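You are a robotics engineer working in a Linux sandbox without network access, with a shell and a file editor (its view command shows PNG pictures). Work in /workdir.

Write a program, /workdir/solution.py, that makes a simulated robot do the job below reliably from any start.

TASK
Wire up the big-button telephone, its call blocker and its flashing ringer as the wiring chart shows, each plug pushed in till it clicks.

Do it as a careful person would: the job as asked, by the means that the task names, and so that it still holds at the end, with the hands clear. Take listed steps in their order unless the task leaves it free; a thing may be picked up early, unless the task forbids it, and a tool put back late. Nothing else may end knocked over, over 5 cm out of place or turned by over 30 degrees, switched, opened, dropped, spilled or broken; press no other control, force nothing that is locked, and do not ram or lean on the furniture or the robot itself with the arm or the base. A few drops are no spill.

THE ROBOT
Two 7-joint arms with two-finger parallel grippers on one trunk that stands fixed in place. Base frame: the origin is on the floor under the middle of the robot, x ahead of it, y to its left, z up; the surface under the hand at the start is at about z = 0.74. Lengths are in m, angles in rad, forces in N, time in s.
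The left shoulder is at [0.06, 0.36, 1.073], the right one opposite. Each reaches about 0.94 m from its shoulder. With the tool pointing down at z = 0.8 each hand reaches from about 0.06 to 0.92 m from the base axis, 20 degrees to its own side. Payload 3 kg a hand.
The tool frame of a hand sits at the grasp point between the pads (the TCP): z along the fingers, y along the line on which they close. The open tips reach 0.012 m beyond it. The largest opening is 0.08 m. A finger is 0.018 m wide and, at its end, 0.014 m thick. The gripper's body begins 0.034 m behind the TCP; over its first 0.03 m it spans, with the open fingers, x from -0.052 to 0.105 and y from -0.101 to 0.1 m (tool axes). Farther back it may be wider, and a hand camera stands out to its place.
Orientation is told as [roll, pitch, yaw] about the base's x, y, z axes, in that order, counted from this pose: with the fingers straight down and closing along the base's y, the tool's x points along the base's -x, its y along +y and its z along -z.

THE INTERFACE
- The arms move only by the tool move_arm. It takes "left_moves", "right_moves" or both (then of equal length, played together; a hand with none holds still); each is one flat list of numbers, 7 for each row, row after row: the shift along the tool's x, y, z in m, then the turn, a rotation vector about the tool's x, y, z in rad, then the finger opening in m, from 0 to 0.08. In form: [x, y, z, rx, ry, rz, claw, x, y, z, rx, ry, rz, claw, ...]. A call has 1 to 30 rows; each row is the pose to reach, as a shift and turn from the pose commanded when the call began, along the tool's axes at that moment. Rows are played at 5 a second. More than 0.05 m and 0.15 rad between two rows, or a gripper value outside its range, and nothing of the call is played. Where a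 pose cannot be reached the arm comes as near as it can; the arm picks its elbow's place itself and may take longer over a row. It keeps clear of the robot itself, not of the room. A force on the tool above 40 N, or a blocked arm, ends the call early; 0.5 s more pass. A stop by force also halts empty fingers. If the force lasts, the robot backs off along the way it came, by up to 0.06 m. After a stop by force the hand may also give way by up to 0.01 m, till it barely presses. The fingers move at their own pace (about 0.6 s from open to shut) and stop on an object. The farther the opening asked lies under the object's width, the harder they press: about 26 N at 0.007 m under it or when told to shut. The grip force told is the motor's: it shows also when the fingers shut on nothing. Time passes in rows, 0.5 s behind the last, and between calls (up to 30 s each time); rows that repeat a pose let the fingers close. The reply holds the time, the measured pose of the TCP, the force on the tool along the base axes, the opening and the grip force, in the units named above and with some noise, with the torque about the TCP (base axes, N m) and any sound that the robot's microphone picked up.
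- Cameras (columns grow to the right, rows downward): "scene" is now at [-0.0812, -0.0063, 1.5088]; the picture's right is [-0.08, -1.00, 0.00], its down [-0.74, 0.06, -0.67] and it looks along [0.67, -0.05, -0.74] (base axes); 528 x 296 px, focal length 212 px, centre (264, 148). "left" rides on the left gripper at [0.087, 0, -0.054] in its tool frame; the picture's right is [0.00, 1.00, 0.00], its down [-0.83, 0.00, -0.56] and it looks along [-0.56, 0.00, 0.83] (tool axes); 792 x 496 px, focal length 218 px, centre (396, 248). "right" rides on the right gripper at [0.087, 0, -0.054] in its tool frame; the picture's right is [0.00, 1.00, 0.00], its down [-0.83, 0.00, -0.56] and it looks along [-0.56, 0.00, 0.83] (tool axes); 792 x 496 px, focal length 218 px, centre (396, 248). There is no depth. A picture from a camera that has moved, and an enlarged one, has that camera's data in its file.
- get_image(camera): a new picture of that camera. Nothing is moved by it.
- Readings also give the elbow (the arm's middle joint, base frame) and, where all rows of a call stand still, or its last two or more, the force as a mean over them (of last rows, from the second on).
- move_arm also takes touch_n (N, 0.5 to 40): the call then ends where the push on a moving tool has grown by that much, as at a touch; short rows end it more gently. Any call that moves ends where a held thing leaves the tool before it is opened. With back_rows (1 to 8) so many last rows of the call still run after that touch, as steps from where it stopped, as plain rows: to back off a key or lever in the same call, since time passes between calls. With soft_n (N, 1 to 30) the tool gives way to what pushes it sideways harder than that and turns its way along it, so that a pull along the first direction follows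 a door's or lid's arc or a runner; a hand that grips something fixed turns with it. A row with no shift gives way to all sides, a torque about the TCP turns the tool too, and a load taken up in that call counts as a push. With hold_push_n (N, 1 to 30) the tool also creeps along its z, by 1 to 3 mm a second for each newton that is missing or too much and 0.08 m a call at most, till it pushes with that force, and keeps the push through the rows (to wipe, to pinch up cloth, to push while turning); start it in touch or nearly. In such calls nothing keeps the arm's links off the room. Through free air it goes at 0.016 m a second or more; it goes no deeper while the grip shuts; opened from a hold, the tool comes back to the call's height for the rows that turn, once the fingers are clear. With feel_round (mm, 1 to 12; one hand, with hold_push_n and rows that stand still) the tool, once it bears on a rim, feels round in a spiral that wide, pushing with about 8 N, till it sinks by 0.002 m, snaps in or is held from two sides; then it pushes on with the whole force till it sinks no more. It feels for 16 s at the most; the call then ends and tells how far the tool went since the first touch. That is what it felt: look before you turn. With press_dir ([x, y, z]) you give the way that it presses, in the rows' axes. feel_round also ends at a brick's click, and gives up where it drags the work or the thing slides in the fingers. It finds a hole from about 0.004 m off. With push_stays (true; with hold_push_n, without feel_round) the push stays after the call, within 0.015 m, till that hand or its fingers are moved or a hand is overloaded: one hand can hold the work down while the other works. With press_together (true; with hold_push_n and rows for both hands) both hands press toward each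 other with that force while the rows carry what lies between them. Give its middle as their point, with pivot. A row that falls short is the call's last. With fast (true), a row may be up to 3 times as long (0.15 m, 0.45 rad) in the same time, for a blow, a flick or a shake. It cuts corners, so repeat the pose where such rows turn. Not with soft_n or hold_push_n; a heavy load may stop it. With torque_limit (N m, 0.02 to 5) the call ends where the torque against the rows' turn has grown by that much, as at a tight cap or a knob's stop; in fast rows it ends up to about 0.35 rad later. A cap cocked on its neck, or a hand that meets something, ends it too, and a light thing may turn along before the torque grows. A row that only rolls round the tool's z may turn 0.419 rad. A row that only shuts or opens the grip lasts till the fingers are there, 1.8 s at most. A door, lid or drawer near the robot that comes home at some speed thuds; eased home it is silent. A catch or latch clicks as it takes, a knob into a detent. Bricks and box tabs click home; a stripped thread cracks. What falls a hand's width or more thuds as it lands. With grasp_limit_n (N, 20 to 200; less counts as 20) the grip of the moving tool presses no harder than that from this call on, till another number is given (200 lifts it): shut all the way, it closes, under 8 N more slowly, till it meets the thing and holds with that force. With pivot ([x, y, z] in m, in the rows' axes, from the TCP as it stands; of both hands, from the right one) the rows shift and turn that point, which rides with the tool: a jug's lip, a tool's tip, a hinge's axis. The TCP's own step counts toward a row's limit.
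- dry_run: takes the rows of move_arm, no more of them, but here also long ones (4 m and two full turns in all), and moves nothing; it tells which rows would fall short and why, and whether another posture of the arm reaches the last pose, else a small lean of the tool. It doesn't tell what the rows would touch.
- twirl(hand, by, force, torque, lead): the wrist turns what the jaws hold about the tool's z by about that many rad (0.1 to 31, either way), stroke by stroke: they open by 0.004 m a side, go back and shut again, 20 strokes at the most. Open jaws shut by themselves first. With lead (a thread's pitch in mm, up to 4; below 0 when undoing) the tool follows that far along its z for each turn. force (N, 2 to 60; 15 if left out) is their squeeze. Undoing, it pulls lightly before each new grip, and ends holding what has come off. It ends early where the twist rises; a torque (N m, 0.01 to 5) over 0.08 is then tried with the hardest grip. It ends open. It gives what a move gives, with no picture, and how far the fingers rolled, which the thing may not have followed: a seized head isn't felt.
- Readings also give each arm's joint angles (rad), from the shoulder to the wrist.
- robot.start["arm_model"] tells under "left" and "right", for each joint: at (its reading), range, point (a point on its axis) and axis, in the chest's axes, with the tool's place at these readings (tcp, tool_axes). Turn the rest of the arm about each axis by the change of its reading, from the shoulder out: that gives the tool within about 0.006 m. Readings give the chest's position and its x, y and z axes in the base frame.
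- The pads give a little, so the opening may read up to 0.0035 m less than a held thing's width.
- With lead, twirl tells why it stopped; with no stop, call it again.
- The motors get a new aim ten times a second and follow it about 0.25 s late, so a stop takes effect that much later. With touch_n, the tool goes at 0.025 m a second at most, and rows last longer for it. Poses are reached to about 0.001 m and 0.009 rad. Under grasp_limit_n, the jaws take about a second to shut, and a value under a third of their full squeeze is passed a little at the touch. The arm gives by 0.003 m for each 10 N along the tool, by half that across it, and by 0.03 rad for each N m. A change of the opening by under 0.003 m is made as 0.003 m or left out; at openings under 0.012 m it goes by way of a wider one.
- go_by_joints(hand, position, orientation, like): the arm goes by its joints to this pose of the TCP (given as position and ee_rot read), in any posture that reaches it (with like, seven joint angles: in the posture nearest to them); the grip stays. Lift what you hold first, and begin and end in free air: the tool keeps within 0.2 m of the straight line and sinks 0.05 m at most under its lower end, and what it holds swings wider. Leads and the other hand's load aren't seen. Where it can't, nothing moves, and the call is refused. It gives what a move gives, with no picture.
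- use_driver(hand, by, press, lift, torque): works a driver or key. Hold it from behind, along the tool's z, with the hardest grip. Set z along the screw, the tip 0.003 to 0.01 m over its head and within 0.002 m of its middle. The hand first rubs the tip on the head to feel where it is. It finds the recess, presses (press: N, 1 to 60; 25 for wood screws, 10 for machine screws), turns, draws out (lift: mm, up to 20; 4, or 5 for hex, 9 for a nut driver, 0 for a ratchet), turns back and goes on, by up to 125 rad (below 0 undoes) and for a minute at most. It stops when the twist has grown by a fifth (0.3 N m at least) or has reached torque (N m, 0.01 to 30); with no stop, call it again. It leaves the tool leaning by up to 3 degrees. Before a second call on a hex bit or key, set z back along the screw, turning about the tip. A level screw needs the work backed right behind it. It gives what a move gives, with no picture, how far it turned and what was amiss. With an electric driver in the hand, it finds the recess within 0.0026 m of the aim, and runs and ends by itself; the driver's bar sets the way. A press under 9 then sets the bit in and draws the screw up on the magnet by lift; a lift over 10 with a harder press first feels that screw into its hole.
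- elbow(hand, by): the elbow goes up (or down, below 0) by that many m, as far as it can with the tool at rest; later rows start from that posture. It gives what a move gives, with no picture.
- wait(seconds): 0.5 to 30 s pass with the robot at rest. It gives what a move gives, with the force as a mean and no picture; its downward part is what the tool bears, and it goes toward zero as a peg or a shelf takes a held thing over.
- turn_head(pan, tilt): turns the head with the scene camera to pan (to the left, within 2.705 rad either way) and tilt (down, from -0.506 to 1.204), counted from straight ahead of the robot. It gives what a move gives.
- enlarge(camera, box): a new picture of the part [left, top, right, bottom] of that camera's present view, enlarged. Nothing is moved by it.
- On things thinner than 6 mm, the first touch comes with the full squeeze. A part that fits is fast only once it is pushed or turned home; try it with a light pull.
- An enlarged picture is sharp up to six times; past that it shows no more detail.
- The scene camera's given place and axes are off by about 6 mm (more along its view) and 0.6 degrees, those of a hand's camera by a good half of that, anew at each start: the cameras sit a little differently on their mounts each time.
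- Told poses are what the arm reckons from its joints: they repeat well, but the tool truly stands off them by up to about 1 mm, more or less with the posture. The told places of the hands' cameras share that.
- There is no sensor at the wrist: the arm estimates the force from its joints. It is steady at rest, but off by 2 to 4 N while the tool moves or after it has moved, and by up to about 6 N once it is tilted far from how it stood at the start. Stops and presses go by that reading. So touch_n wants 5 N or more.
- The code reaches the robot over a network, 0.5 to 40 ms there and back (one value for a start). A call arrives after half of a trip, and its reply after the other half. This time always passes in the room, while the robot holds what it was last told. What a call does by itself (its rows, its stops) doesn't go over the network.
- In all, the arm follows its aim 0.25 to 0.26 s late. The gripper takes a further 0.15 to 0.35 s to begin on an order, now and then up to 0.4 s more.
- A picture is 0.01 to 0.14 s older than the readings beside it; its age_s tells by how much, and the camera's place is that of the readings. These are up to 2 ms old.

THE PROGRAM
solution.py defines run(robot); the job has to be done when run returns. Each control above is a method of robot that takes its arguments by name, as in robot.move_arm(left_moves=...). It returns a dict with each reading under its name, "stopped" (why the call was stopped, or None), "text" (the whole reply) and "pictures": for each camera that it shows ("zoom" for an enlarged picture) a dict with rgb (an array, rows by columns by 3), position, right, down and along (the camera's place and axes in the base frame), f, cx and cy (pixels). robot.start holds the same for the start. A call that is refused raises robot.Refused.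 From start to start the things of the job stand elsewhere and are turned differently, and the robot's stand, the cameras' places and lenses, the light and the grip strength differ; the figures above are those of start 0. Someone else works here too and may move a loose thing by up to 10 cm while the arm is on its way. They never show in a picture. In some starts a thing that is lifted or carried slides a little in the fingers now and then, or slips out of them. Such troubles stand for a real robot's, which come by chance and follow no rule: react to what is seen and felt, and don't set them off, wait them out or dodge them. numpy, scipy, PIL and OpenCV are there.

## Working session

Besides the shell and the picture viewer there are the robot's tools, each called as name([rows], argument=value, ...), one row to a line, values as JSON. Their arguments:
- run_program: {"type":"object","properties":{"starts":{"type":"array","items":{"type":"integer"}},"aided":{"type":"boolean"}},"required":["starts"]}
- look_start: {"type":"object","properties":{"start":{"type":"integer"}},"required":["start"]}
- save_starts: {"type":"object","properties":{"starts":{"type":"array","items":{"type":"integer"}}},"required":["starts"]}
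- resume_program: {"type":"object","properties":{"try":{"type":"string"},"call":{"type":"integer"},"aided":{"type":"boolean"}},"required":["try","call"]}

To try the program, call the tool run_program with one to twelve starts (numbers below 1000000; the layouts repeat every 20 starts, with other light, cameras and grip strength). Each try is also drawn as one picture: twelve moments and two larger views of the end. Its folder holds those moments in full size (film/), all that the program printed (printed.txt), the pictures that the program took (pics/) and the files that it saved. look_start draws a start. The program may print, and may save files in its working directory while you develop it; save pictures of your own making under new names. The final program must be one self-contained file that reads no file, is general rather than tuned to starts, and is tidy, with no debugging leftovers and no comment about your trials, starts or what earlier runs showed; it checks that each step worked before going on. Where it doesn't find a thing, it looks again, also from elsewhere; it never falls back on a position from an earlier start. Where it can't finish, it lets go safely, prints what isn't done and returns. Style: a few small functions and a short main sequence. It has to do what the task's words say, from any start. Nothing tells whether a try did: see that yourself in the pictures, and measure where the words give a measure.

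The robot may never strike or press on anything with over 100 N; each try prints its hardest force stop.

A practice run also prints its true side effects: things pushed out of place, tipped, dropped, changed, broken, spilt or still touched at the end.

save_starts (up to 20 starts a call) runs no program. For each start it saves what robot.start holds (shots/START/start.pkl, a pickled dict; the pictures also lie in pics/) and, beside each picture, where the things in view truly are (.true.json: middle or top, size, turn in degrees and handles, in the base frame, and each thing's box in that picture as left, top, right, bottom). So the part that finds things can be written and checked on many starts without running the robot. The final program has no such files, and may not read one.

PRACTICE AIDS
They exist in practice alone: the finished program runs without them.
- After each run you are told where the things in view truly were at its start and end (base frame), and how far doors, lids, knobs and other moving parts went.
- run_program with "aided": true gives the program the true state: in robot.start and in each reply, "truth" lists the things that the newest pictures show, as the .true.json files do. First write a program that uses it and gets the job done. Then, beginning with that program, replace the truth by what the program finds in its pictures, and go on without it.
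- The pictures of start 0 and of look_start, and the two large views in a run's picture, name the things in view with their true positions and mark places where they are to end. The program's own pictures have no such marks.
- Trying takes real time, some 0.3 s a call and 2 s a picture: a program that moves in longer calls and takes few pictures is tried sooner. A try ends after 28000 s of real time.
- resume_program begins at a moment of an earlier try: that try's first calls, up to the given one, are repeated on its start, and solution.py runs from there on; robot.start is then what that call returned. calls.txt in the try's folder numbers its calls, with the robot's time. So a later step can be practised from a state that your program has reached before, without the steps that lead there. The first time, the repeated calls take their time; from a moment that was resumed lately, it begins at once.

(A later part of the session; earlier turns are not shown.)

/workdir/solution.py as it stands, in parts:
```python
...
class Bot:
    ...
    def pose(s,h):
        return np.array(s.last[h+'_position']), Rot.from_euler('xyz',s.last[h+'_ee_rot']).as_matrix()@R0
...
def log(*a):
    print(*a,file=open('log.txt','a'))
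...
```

View /workdir/tmp/v.png

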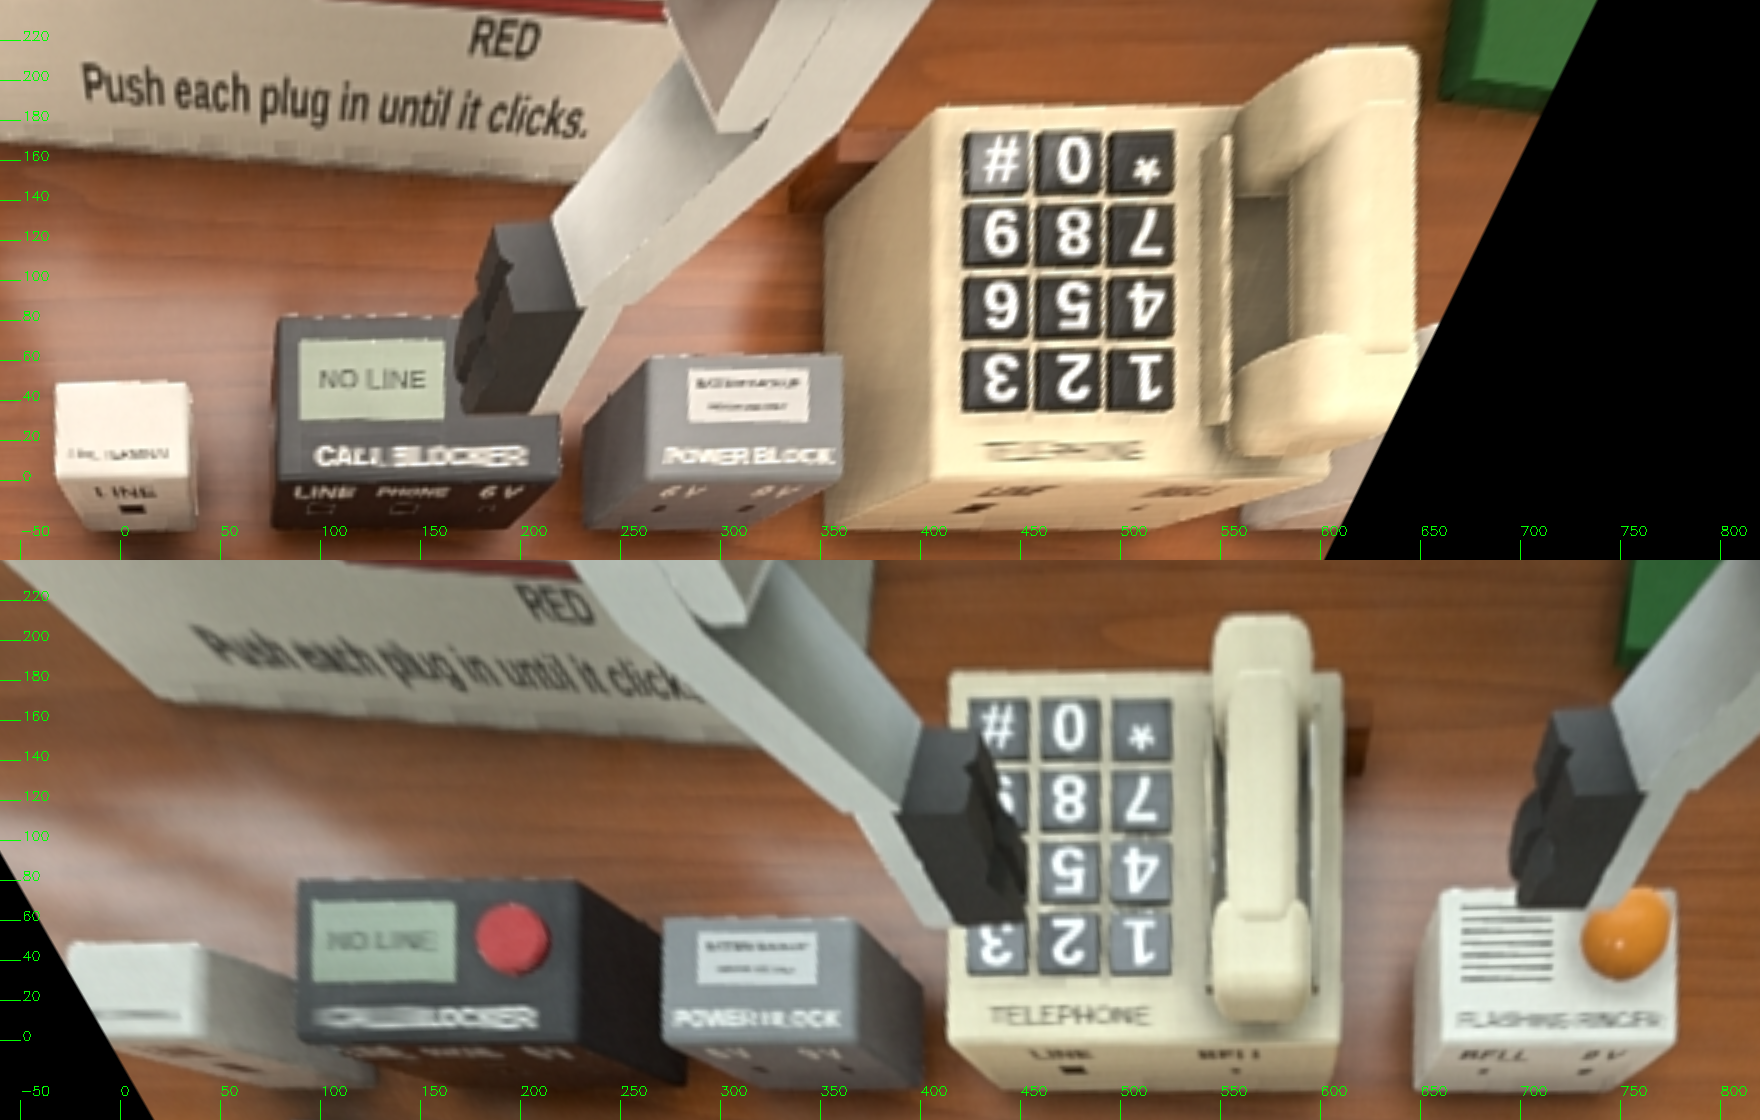

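```bash
cd /workdir; mkdir -p src; cat > src/a_base.py <<'EOF'
"""Wire up the big-button telephone, its call blocker and its flashing ringer."""
import itertools
from collections import namedtuple

import cv2
import numpy as np
from scipy.ndimage import gaussian_filter, map_coordinates
from scipy.optimize import least_squares
from scipy.spatial.transform import Rotation

UP = np.array([0.0, 0.0, 1.0])
TOOL_DOWN = np.diag([-1.0, 1.0, -1.0])
CAMERA_IN_TOOL = np.array([0.087, 0.0, -0.054])
TABLE_Z = 0.74

# The five devices stand in one row with their fronts flush. Places are given in the row's
# frame: s to the right of the line terminal's socket, d out from the fronts, h above the table.
SOCKET_H = 0.030
DEVICE_H = 0.056
Socket = namedtuple("Socket", "name lead s face")  # face: brightness of the front round it
SOCKETS = [
    Socket("line terminal LINE", "grey", 0.0, 0.9),
    Socket("call blocker LINE", "grey", 0.104, 0.1),
    Socket("call blocker PHONE", "white", 0.150, 0.1),
    Socket("call blocker 6 V", "black", 0.196, 0.1),
    Socket("power block 6 V", "black", 0.291, 0.45),
    Socket("power block 9 V", "red", 0.339, 0.45),
    Socket("telephone LINE", "white", 0.465, 0.9),
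    Socket("telephone BELL", "blue", 0.555, 0.9),
    Socket("flashing ringer BELL", "blue", 0.692, 0.9),
    Socket("flashing ringer 9 V", "red", 0.748, 0.9),
]

# The devices' tops as coloured patches: from s, to s, from depth, to depth (mm), colour.
WOOD = (150, 85, 50)
TELEPHONE_TOP = [(410, 610, 0, 186, (205, 195, 160))] + [
    (423 + 36 * i, 454 + 36 * i, 34 + 36 * j, 64 + 36 * j, (95, 95, 95)) for i in range(3) for j in range(4)]
FIXED_TOPS = [
    (-34, 34, 0, 50, (215, 210, 200)),
    (80, 220, 0, 80, (70, 70, 70)), (93, 164, 30, 70, (160, 175, 145)), (179, 211, 34, 66, (190, 60, 60)),
    (265, 365, 0, 62, (125, 125, 128)), (287, 347, 28, 54, (195, 195, 195)),
    (660, 780, 0, 76, (205, 205, 200)), (730, 770, 30, 70, (215, 130, 40)),
]

# Plugs: width of the body, length of the metal tip, size of the socket's mouth.
Kind = namedtuple("Kind", "round width tip mouth")
MODULAR = Kind(False, 0.015, 0.014, (0.0114, 0.0076))
BARREL = Kind(True, 0.012, 0.010, (0.0058, 0.0058))
JACK = Kind(True, 0.012, 0.015, (0.0038, 0.0038))
LEADS = {"grey": MODULAR, "white": MODULAR, "black": BARREL, "red": BARREL, "blue": JACK}


class Setback(Exception):
    """A step did not work out; the scene has to be looked at afresh."""


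def heading(angle):
    return np.array([np.cos(angle), np.sin(angle), 0.0])


def wrap(angle):
    return (angle + np.pi) % (2 * np.pi) - np.pi


def attitude(yaw, tilt):
    """Tool axes with the camera behind the heading and the fingers tilted forward."""
    return Rotation.from_euler("yz", [-tilt, yaw]).as_matrix() @ TOOL_DOWN


# ---------------------------------------------------------------- cameras and arms

class View:
    """A picture with its camera, corrected by the error of the camera's mount."""

    def __init__(self, picture, error=np.zeros(4)):
        axes = np.array([picture["right"], picture["down"], picture["along"]])
        self.rgb = picture["rgb"]
        self.position = picture["position"] + error[:3] @ axes
        self.axes = Rotation.from_rotvec([0, 0, error[3]]).as_matrix() @ axes
        self.f = picture["f"]
        self.centre = np.array([picture["cx"], picture["cy"]]) - 0.5

    def project(self, points):
        local = (points - self.position) @ self.axes.T
        return self.f * local[..., :2] / np.maximum(local[..., 2:], 1e-3) + self.centre

    def rectify(self, points):
        """The colours seen at a grid of points; black outside the picture."""
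        return cv2.remap(self.rgb, self.project(points).astype(np.float32), None, cv2.INTER_LINEAR)

    def sample(self, image, points):
        pixels = self.project(points)
        return map_coordinates(image, [pixels[..., 1], pixels[..., 0]], order=1, mode="nearest")


class Hand:
    """One arm with its gripper and camera."""

    def __init__(self, robot, name):
        self.robot, self.name = robot, name
        self.side = 1 if name == "left" else -1
        self.reading = robot.start
        self.yaw = self.tilt = 0.0
        self.opening = 0.08
        self.camera_error = np.zeros(4)

    def read(self, key):
        return np.array(self.reading[f"{self.name}_{key}"])

    @property
    def position(self):
        return self.read("position")

    @property
    def axes(self):
        return Rotation.from_euler("xyz", self.read("ee_rot")).as_matrix() @ TOOL_DOWN

    def rows(self, poses):
        here, axes = self.position, self.axes
        return [[*axes.T @ (position - here), *Rotation.from_matrix(axes.T @ attitude(yaw, tilt)).as_rotvec(),
                 self.opening] for position, yaw, tilt in poses]

    def play(self, rows, **options):
        self.reading = self.robot.move_arm(**{f"{self.name}_moves": np.ravel(rows).tolist()}, **options)
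        return self.reading["stopped"]

    def go(self, position, yaw=None, tilt=None, step=0.035, rest=0):
        """Move along a straight line through free air."""
        start = np.r_[self.position, self.yaw, self.tilt]
        end = np.r_[position, self.yaw if yaw is None else yaw, self.tilt if tilt is None else tilt]
        count = int(max(np.linalg.norm((end - start)[:3]) / step, np.linalg.norm((end - start)[3:]) / 0.11)) + 1
        path = np.r_[np.linspace(start, end, count + 1)[1:], np.tile(end, (rest, 1))]
        for part in np.array_split(path, len(path) // 22 + 1):
            stopped = self.play(self.rows((pose[:3], *pose[3:]) for pose in part))
            if stopped or np.linalg.norm(self.position - part[-1, :3]) > 0.006:
                roll, pitch, yaw = self.read("ee_rot")
                self.yaw, self.tilt = self.yaw + wrap(yaw - self.yaw), -pitch
                raise Setback(f"the {self.name} hand did not arrive ({stopped})")
            self.yaw, self.tilt = part[-1, 3:]

    def shift(self, offset, rows=1, rest=0, **options):
        """Shift the commanded pose in equal steps; returns why it stopped early, if it did."""
        steps = np.minimum(np.arange(1, rows + rest + 1) / rows, 1)
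        return self.play([[*self.axes.T @ offset * part, 0, 0, 0, self.opening] for part in steps], **options)

    def grip(self, opening):
        self.opening = opening
        self.shift(np.zeros(3), rest=3)
        return float(self.read("finger_gap"))

    def look(self, point=None, zoom=1):
        """A picture of this hand's camera, enlarged round a point if one is given."""
        if point is None:
            return View(self.robot.get_image(camera=self.name)["pictures"][self.name], self.camera_error)
        return View(self.enlarge(point, zoom), self.camera_error)

    def enlarge(self, point, zoom):
        first = self.robot.start["pictures"][self.name]
        lens_axes = np.array([[0, 1, 0], [-0.827, 0, -0.562], [-0.562, 0, 0.827]])
        local = lens_axes @ (self.axes.T @ (point - self.position) - CAMERA_IN_TOOL) - self.camera_error[:3]
        size = np.array(first["rgb"].shape[1::-1])
        half = size / 2 / zoom
        middle = np.clip(first["f"] * local[:2] / local[2] + size / 2, half, size - half)
        box = np.r_[middle - half, middle + half].round().astype(int).tolist()
        return self.robot.enlarge(camera=self.name, box=box)["pictures"]["zoom"]


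def pad_borders(gap, outward):
    """Points (tool frame) along the four borders between the black pads and the light fingers."""
    t = np.linspace(0, 1, 14)[:, None]
    lines = []
    for side in (1, -1):
        y = gap / 2 + outward
        lines.append([0.0086, side * (y + 0.0094), -0.004] + t * [0, 0, 0.012])
        lines.append([-0.007, side * (y + 0.0080), -0.0063] + t * [0.013, 0, 0])
    return np.array(lines)


def calibrate(hand):
    """Find the error of the camera's mount from where the open hand's own pads appear."""
    picture = hand.enlarge(hand.position, 2.4)
    grey = gaussian_filter(picture["rgb"].mean(2), 0.7)

    def borders(outward):
        return pad_borders(0.08, outward) @ hand.axes.T + hand.position

    view = View(picture)
    trials = np.array(list(itertools.product(range(-11, 12), range(-11, 12), range(-20, 21)))) / 1000
    shifts = (trials @ view.axes)[:, None, None]
    light, dark = (view.sample(np.log(grey + 10), borders(outward) - shifts) for outward in (0.001, -0.001))
    contrast = np.clip(light - dark, -1, 0.6).mean(2)
    error = np.r_[trials[np.argmax(contrast.mean(1) + contrast.min(1))], 0]
    offsets = np.linspace(-0.0012, 0.0012, 49)
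    for _ in range(3):
        view = View(picture, error)
        across = np.array([borders(outward) for outward in offsets])
        weight = np.maximum(np.gradient(view.sample(grey, across), axis=0), 1e-3)[..., None] ** 3
        seen = view.project((across * weight).sum(0) / weight.sum(0))

        def misses(trial):
            lines = View(picture, trial).project(borders(0))
            along = lines[:, -1:] - lines[:, :1]
            normal = along[..., ::-1] * [1, -1] / np.linalg.norm(along, axis=2, keepdims=True)
            return ((seen - lines) * normal).sum(2).ravel()

        fit = least_squares(misses, error, loss="soft_l1", f_scale=0.3, x_scale=[1e-3, 1e-3, 1e-3, 1e-2])
        error = fit.x
    if np.median(abs(fit.fun)) > 0.6:
        raise Setback(f"the {hand.name} camera could not make out its own fingers")
    hand.camera_error = error


# ---------------------------------------------------------------- the row of devices

class Row:
    """The frame of the device fronts; yaw is the heading of a plug that goes into them."""

    def __init__(self, origin, yaw):
        self.origin, self.yaw = origin, yaw
        self.axes = np.array([heading(yaw - np.pi / 2), -heading(yaw), UP])

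    def point(self, s, d, h=0.0):
        return self.origin + np.stack(np.broadcast_arrays(s, d, h), -1) @ self.axes

    def place(self, point):
        return (point - self.origin) @ self.axes.T


def match_tops(views, patches, around, reach, turns):
    """The row frame, within reach of a guess, in which the coloured patches fit the pictures best."""
    cell = 0.003
    corners = np.array([patch[:4] for patch in patches]) / 1000
    s = np.arange(corners[:, 0].min() - 0.02, corners[:, 1].max() + 0.02, cell)
    depth = np.arange(0, corners[:, 3].max() + 0.02, cell)
    template = np.tile(np.float32(WOOD), (len(depth), len(s), 1))
    for (left, right, near, far), patch in zip(corners, patches):
        template[np.ix_((depth >= near) & (depth < far), (s >= left) & (s < right))] = patch[4]
    margin = int(reach / cell)
    wide_s, wide_depth = (axis[0] + cell * np.arange(-margin, len(axis) + margin) for axis in (s, depth))
    best = (-1, None)
    for turn in turns:
        row = Row(around.origin, around.yaw + turn)
        row.origin = row.origin + around.point(s.mean(), 0) - row.point(s.mean(), 0)
        grid = row.point(wide_s[None], -wide_depth[:, None], DEVICE_H)
        fit = np.mean([cv2.matchTemplate(view.rectify(grid).astype(np.float32), template, cv2.TM_CCOEFF_NORMED)
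                       for view in views], axis=0)
        i, j = np.unravel_index(fit.argmax(), fit.shape)
        if fit[i, j] > best[0]:
            best = fit[i, j], Row(row.point((j - margin) * cell, (margin - i) * cell), row.yaw)
    return best


def sight_socket(hand, socket, guess, row, zoom, reach):
    """The camera's place and the point of the front's plane where it sees the socket's mouth."""
    cell = 0.00015
    kind = LEADS[socket.lead]
    view = hand.look(guess, zoom)

    def grid(half_width, half_height):
        return np.meshgrid(*(cell * np.arange(-int(half / cell), int(half / cell) + 1)
                             for half in (half_width, half_height)))

    u, v = grid(*np.add(kind.mouth, 0.006) / 2)
    if kind.round:
        outside = np.hypot(u, v) - kind.mouth[0] / 2
    else:
        outside = np.maximum(abs(u) - kind.mouth[0] / 2, abs(v) - kind.mouth[1] / 2)
    template = np.interp(outside, [-0.0001, 0.0001, 0.0005, 0.0007], [0.05, 0.45, 0.45, socket.face])
    wide_u, wide_v = grid(u.max() + reach, v.max() + 0.007)
    points = guess + wide_u[..., None] * row.axes[0] + wide_v[..., None] * UP
    front = view.rectify(points).astype(np.float32).mean(2)
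    fit = cv2.matchTemplate(front, template.astype(np.float32), cv2.TM_CCOEFF_NORMED)
    i, j = np.unravel_index(fit.argmax(), fit.shape)
    note("socket", socket.name, fit[i, j], image=front)
    if fit[i, j] < 0.55:
        return None
    return view.position, points[i + len(u) // 2, j + u.shape[1] // 2]


def locate_socket(hand, socket, row):
    """Triangulate a socket's mouth from two sides, and from more if those disagree."""
    guess = row.point(socket.s, 0, SOCKET_H)
    rays = []
    for aside, out in ((0.035, 0.07), (-0.035, 0.07), (0.05, 0.09), (-0.05, 0.09), (0.0, 0.08)):
        hand.go(row.point(socket.s - aside * hand.side, out, 0.085), row.yaw, 0.3, rest=2)
        ray = sight_socket(hand, socket, guess, row, 4, 0.02)
        if ray is None:
            continue
        for other in rays:
            mouth, miss = meet(ray, other)
            apart = np.linalg.norm(ray[0] - other[0]) > 0.045
            note("meet", socket.name, miss, row.place(mouth))
            if apart and miss < 0.001 and np.linalg.norm(mouth - guess) < 0.025:
                return mouth
        rays.append(ray)
    raise Setback(f"{socket.name} was not found")


def meet(first, second):
    """The point nearest to two rays, each given by two points, and how far they pass apart."""
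    (a, b), (c, d) = first, second
    t, u = np.linalg.lstsq(np.c_[b - a, c - d], c - a, rcond=None)[0]
    p, q = a + t * (b - a), c + u * (d - c)
    return (p + q) / 2, np.linalg.norm(p - q)


def find_row(hands):
    """Find the devices by their tops, then fix the row's frame by its two outermost sockets."""
    for x, height in ((0.60, 1.05), (0.52, 1.08), (0.66, 1.03)):
        for hand in hands[::-1]:
            hand.go([x, 0.2 * hand.side, height], 0.0, -0.4, rest=1)
        fit, row = match_tops([hand.look() for hand in hands], FIXED_TOPS + TELEPHONE_TOP,
                              Row(np.array([0.7, 0.37, TABLE_Z]), 0.0), 0.27, np.radians(np.arange(-24, 24.1, 1)))
        note("row", fit, row.origin, row.yaw)
        if fit < 0.3:
            continue
        try:
            ends = []
            for hand, socket in zip(hands, (SOCKETS[0], SOCKETS[-1])):
                hand.go(row.point(socket.s, 0.1, 0.18), row.yaw, 0.3)
                ends.append(locate_socket(hand, socket, row))
                hand.go(row.point(socket.s, 0.1, 0.18))
        except Setback:
            continue
        along = ends[1] - ends[0]
        note("ends", ends, np.linalg.norm(along))
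        if abs(np.linalg.norm(along) - SOCKETS[-1].s) < 0.008:
            origin = np.r_[ends[0][:2], (ends[0][2] + ends[1][2]) / 2 - SOCKET_H]
            return Row(origin, np.arctan2(along[0], -along[1]))
    raise Setback("the devices were not found")
EOF
cat > src/dev.py <<'EOF'


# ---- dev hooks
import pickle, time
np.set_printoptions(precision=4, suppress=True, linewidth=200)
_N = [0]
_ROBOT = [None]
def note(*a, image=None, data=None):
    _N[0] += 1
    a = [round(float(v), 4) if isinstance(v, (float, np.floating)) else v for v in a]
    print('[%d c%d]' % (_N[0], _ROBOT[0].calls if _ROBOT[0] else 0), *a, file=open('log.txt', 'a'))
    if image is not None:
        cv2.imwrite('n%03d_%s.jpg' % (_N[0], a[0]), image[..., ::-1] if image.ndim == 3 else image)
    if data is not None:
        pickle.dump(data, open('d%03d_%s.pkl' % (_N[0], a[0]), 'wb'))
def vdict(v):
    return dict(vars(v))
class Spy:
    def __init__(s, r):
        s.r = r; s.start = r.start; s.Refused = r.Refused; s.calls = 0; s.truth = r.start.get('truth'); _ROBOT[0] = s
    def __getattr__(s, k):
        f = getattr(s.r, k)
        def g(**kw):
            r = f(**kw); s.calls += k != 'dry_run'
            if 'truth' in r: s.truth = r['truth']
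            if r.get('heard'): note('heard', r['heard'])
            if r.get('stopped') and 'as much as was asked' not in r['stopped']: note('stopped', r['stopped'])
            return r
        return g
EOF
cat src/a_base.py src/dev.py > solution.py; cat >> solution.py <<'EOF'
def run(robot):
    robot=Spy(robot)
    hands=[Hand(robot,'left'),Hand(robot,'right')]
    for h in hands: calibrate(h); note('cal',h.camera_error*1000)
    row=find_row(hands); note('final',row.origin,row.yaw)
    for h,s in zip(hands,(0.12,0.62)):
        h.go(row.point(s,0.045,0.17),row.yaw,-0.5,rest=2)
    vs=[]
    for h,s in zip(hands,(0.12,0.62)):
        for ds in (-0.2,0.2): vs.append(vdict(h.look(row.point(s+ds,0.14),2)))
        vs.append(vdict(h.look()))
    note('survey',data=(vs,vars(row)))
    for h,so in ((hands[0],SOCKETS[1:6]),(hands[1],SOCKETS[8:4:-1])):
        for k in so:
            try: locate_socket(h,k,row)
            except Setback as e: note('fail',e)
        h.go(row.point(0.37-0.4*h.side,0.1,0.2),row.yaw,0)
EOF
```

```text
(no output)
```

run_program(starts=[0,3])

```text
start 0: the program ran to its end; ended at 74 s after 82 calls; force stops 0; side effects: none; picture: runs/011_start0/film.png
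truly, at the start (base frame, m): grey telephone lead middle [0.569, 0.105, 0.743]; grey lead plug middle [0.603, 0.254, 0.746], turned -13.0 degrees; grey lead plug middle [0.533, -0.043, 0.746], turned 167.0 degrees; white telephone lead middle [0.474, -0.033, 0.743]; white lead plug middle [0.468, 0.223, 0.746], turned -6.0 degrees; white lead plug middle [0.467, -0.289, 0.746], turned 180.0 degrees; blue telephone lead middle [0.486, -0.252, 0.743]; blue lead plug middle [0.493, -0.083, 0.746], turned -2.0 degrees; blue lead plug middle [0.48, -0.42, 0.746], turned 178.0 degrees; black telephone lead middle [0.569, -0.119, 0.743]; black lead plug middle [0.576, 0.038, 0.746], turned -3.0 degrees; black lead plug middle [0.562, -0.275, 0.746], turned 177.0 degrees; red telephone lead middle [0.462, 0.01, 0.744]; red lead plug middle [0.517, 0.309, 0.746], turned -2.0 degrees; red lead plug middle [0.404, -0.29, 0.746], turned 169.0 degrees; big-button telephone handset middle [0.714, -0.301, 0.815], turned -92.0 degrees
truly, at the end (base frame, m): grey telephone lead middle [0.569, 0.105, 0.743]; grey lead plug middle [0.603, 0.254, 0.746], turned -13.0 degrees; grey lead plug middle [0.533, -0.043, 0.746], turned 167.0 degrees; white telephone lead middle [0.474, -0.033, 0.743]; white lead plug middle [0.468, 0.223, 0.746], turned -6.0 degrees; white lead plug middle [0.467, -0.289, 0.746], turned 180.0 degrees; blue telephone lead middle [0.486, -0.252, 0.743]; blue lead plug middle [0.493, -0.083, 0.746], turned -2.0 degrees; blue lead plug middle [0.48, -0.42, 0.746], turned 178.0 degrees; black telephone lead middle [0.569, -0.119, 0.743]; black lead plug middle [0.576, 0.038, 0.746], turned -3.0 degrees; black lead plug middle [0.562, -0.275, 0.746], turned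 177.0 degrees; red telephone lead middle [0.462, 0.01, 0.744]; red lead plug middle [0.517, 0.309, 0.746], turned -2.0 degrees; red lead plug middle [0.404, -0.29, 0.746], turned 169.0 degrees; big-button telephone handset middle [0.714, -0.301, 0.815], turned -92.0 degrees
[ WARN:0@11.235] global loadsave.cpp:1063 imwrite_ Unsupported depth image for selected encoder is fallbacked to CV_8U.

start 3: the program crashed; ended at 24 s after 16 calls; force stops 0; side effects: none; picture: runs/011_start3/film.png
truly, at the start (base frame, m): grey telephone lead middle [0.624, 0.117, 0.743]; grey lead plug middle [0.615, 0.27, 0.746], turned 3.0 degrees; grey lead plug middle [0.631, -0.036, 0.746], turned -177.0 degrees; white telephone lead middle [0.663, -0.158, 0.744]; white lead plug middle [0.693, 0.095, 0.746], turned 3.0 degrees; white lead plug middle [0.646, -0.411, 0.75], turned -175.0 degrees; blue telephone lead middle [0.638, -0.349, 0.743]; blue lead plug middle [0.609, -0.183, 0.746], turned 10.0 degrees; blue lead plug middle [0.665, -0.515, 0.746], turned -172.0 degrees; black telephone lead middle [0.685, -0.196, 0.773]; black lead plug middle [0.655, -0.058, 0.746], turned -4.0 degrees; black lead plug middle [0.791, -0.284, 0.804], turned -112.0 degrees; red telephone lead middle [0.571, -0.038, 0.743]; red lead plug middle [0.564, 0.268, 0.746], turned 1.0 degrees; red lead plug middle [0.578, -0.344, 0.746], turned -179.0 degrees; big-button telephone handset middle [0.791, -0.321, 0.815], turned -104.0 degrees
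truly, at the end (base frame, m): grey telephone lead middle [0.624, 0.117, 0.743]; grey lead plug middle [0.615, 0.27, 0.746], turned 3.0 degrees; grey lead plug middle [0.631, -0.036, 0.746], turned -177.0 degrees; white telephone lead middle [0.663, -0.158, 0.744]; white lead plug middle [0.693, 0.095, 0.746], turned 3.0 degrees; white lead plug middle [0.646, -0.411, 0.75], turned -175.0 degrees; blue telephone lead middle [0.638, -0.349, 0.743]; blue lead plug middle [0.609, -0.183, 0.746], turned 10.0 degrees; blue lead plug middle [0.665, -0.515, 0.746], turned -172.0 degrees; black telephone lead middle [0.685, -0.196, 0.773]; black lead plug middle [0.655, -0.058, 0.746], turned -4.0 degrees; black lead plug middle [0.791, -0.284, 0.804], turned -112.0 degrees; red telephone lead middle [0.571, -0.038, 0.743]; red lead plug middle [0.564, 0.268, 0.746], turned 1.0 degrees; red lead plug middle [0.578, -0.344, 0.746], turned -179.0 degrees; big-button telephone handset middle [0.791, -0.321, 0.815], turned -104.0 degrees
Traceback (most recent call last):
  File "solution.py", line 364, in run
    row=find_row(hands); note('final',row.origin,row.yaw)
  File "solution.py", line 330, in find_row
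    raise Setback("the devices were not found")
<run_path>.Setback: the devices were not found
```

```bash
cd /workdir; cat runs/011_start3/log.txt
```

```text
[1 c1] cal [-1.444  -7.0291  9.3571 -5.3756]
[2 c2] cal [-1.2096  3.2744 -2.3445 -4.5482]
[3 c6] row 0.3134 [1.1986 0.4689 0.74  ] -0.4189
[4 c11] row 0.3291 [1.1333 0.3075 0.74  ] -0.4189
[5 c16] row 0.2816 [1.2078 0.4747 0.74  ] -0.4189
```

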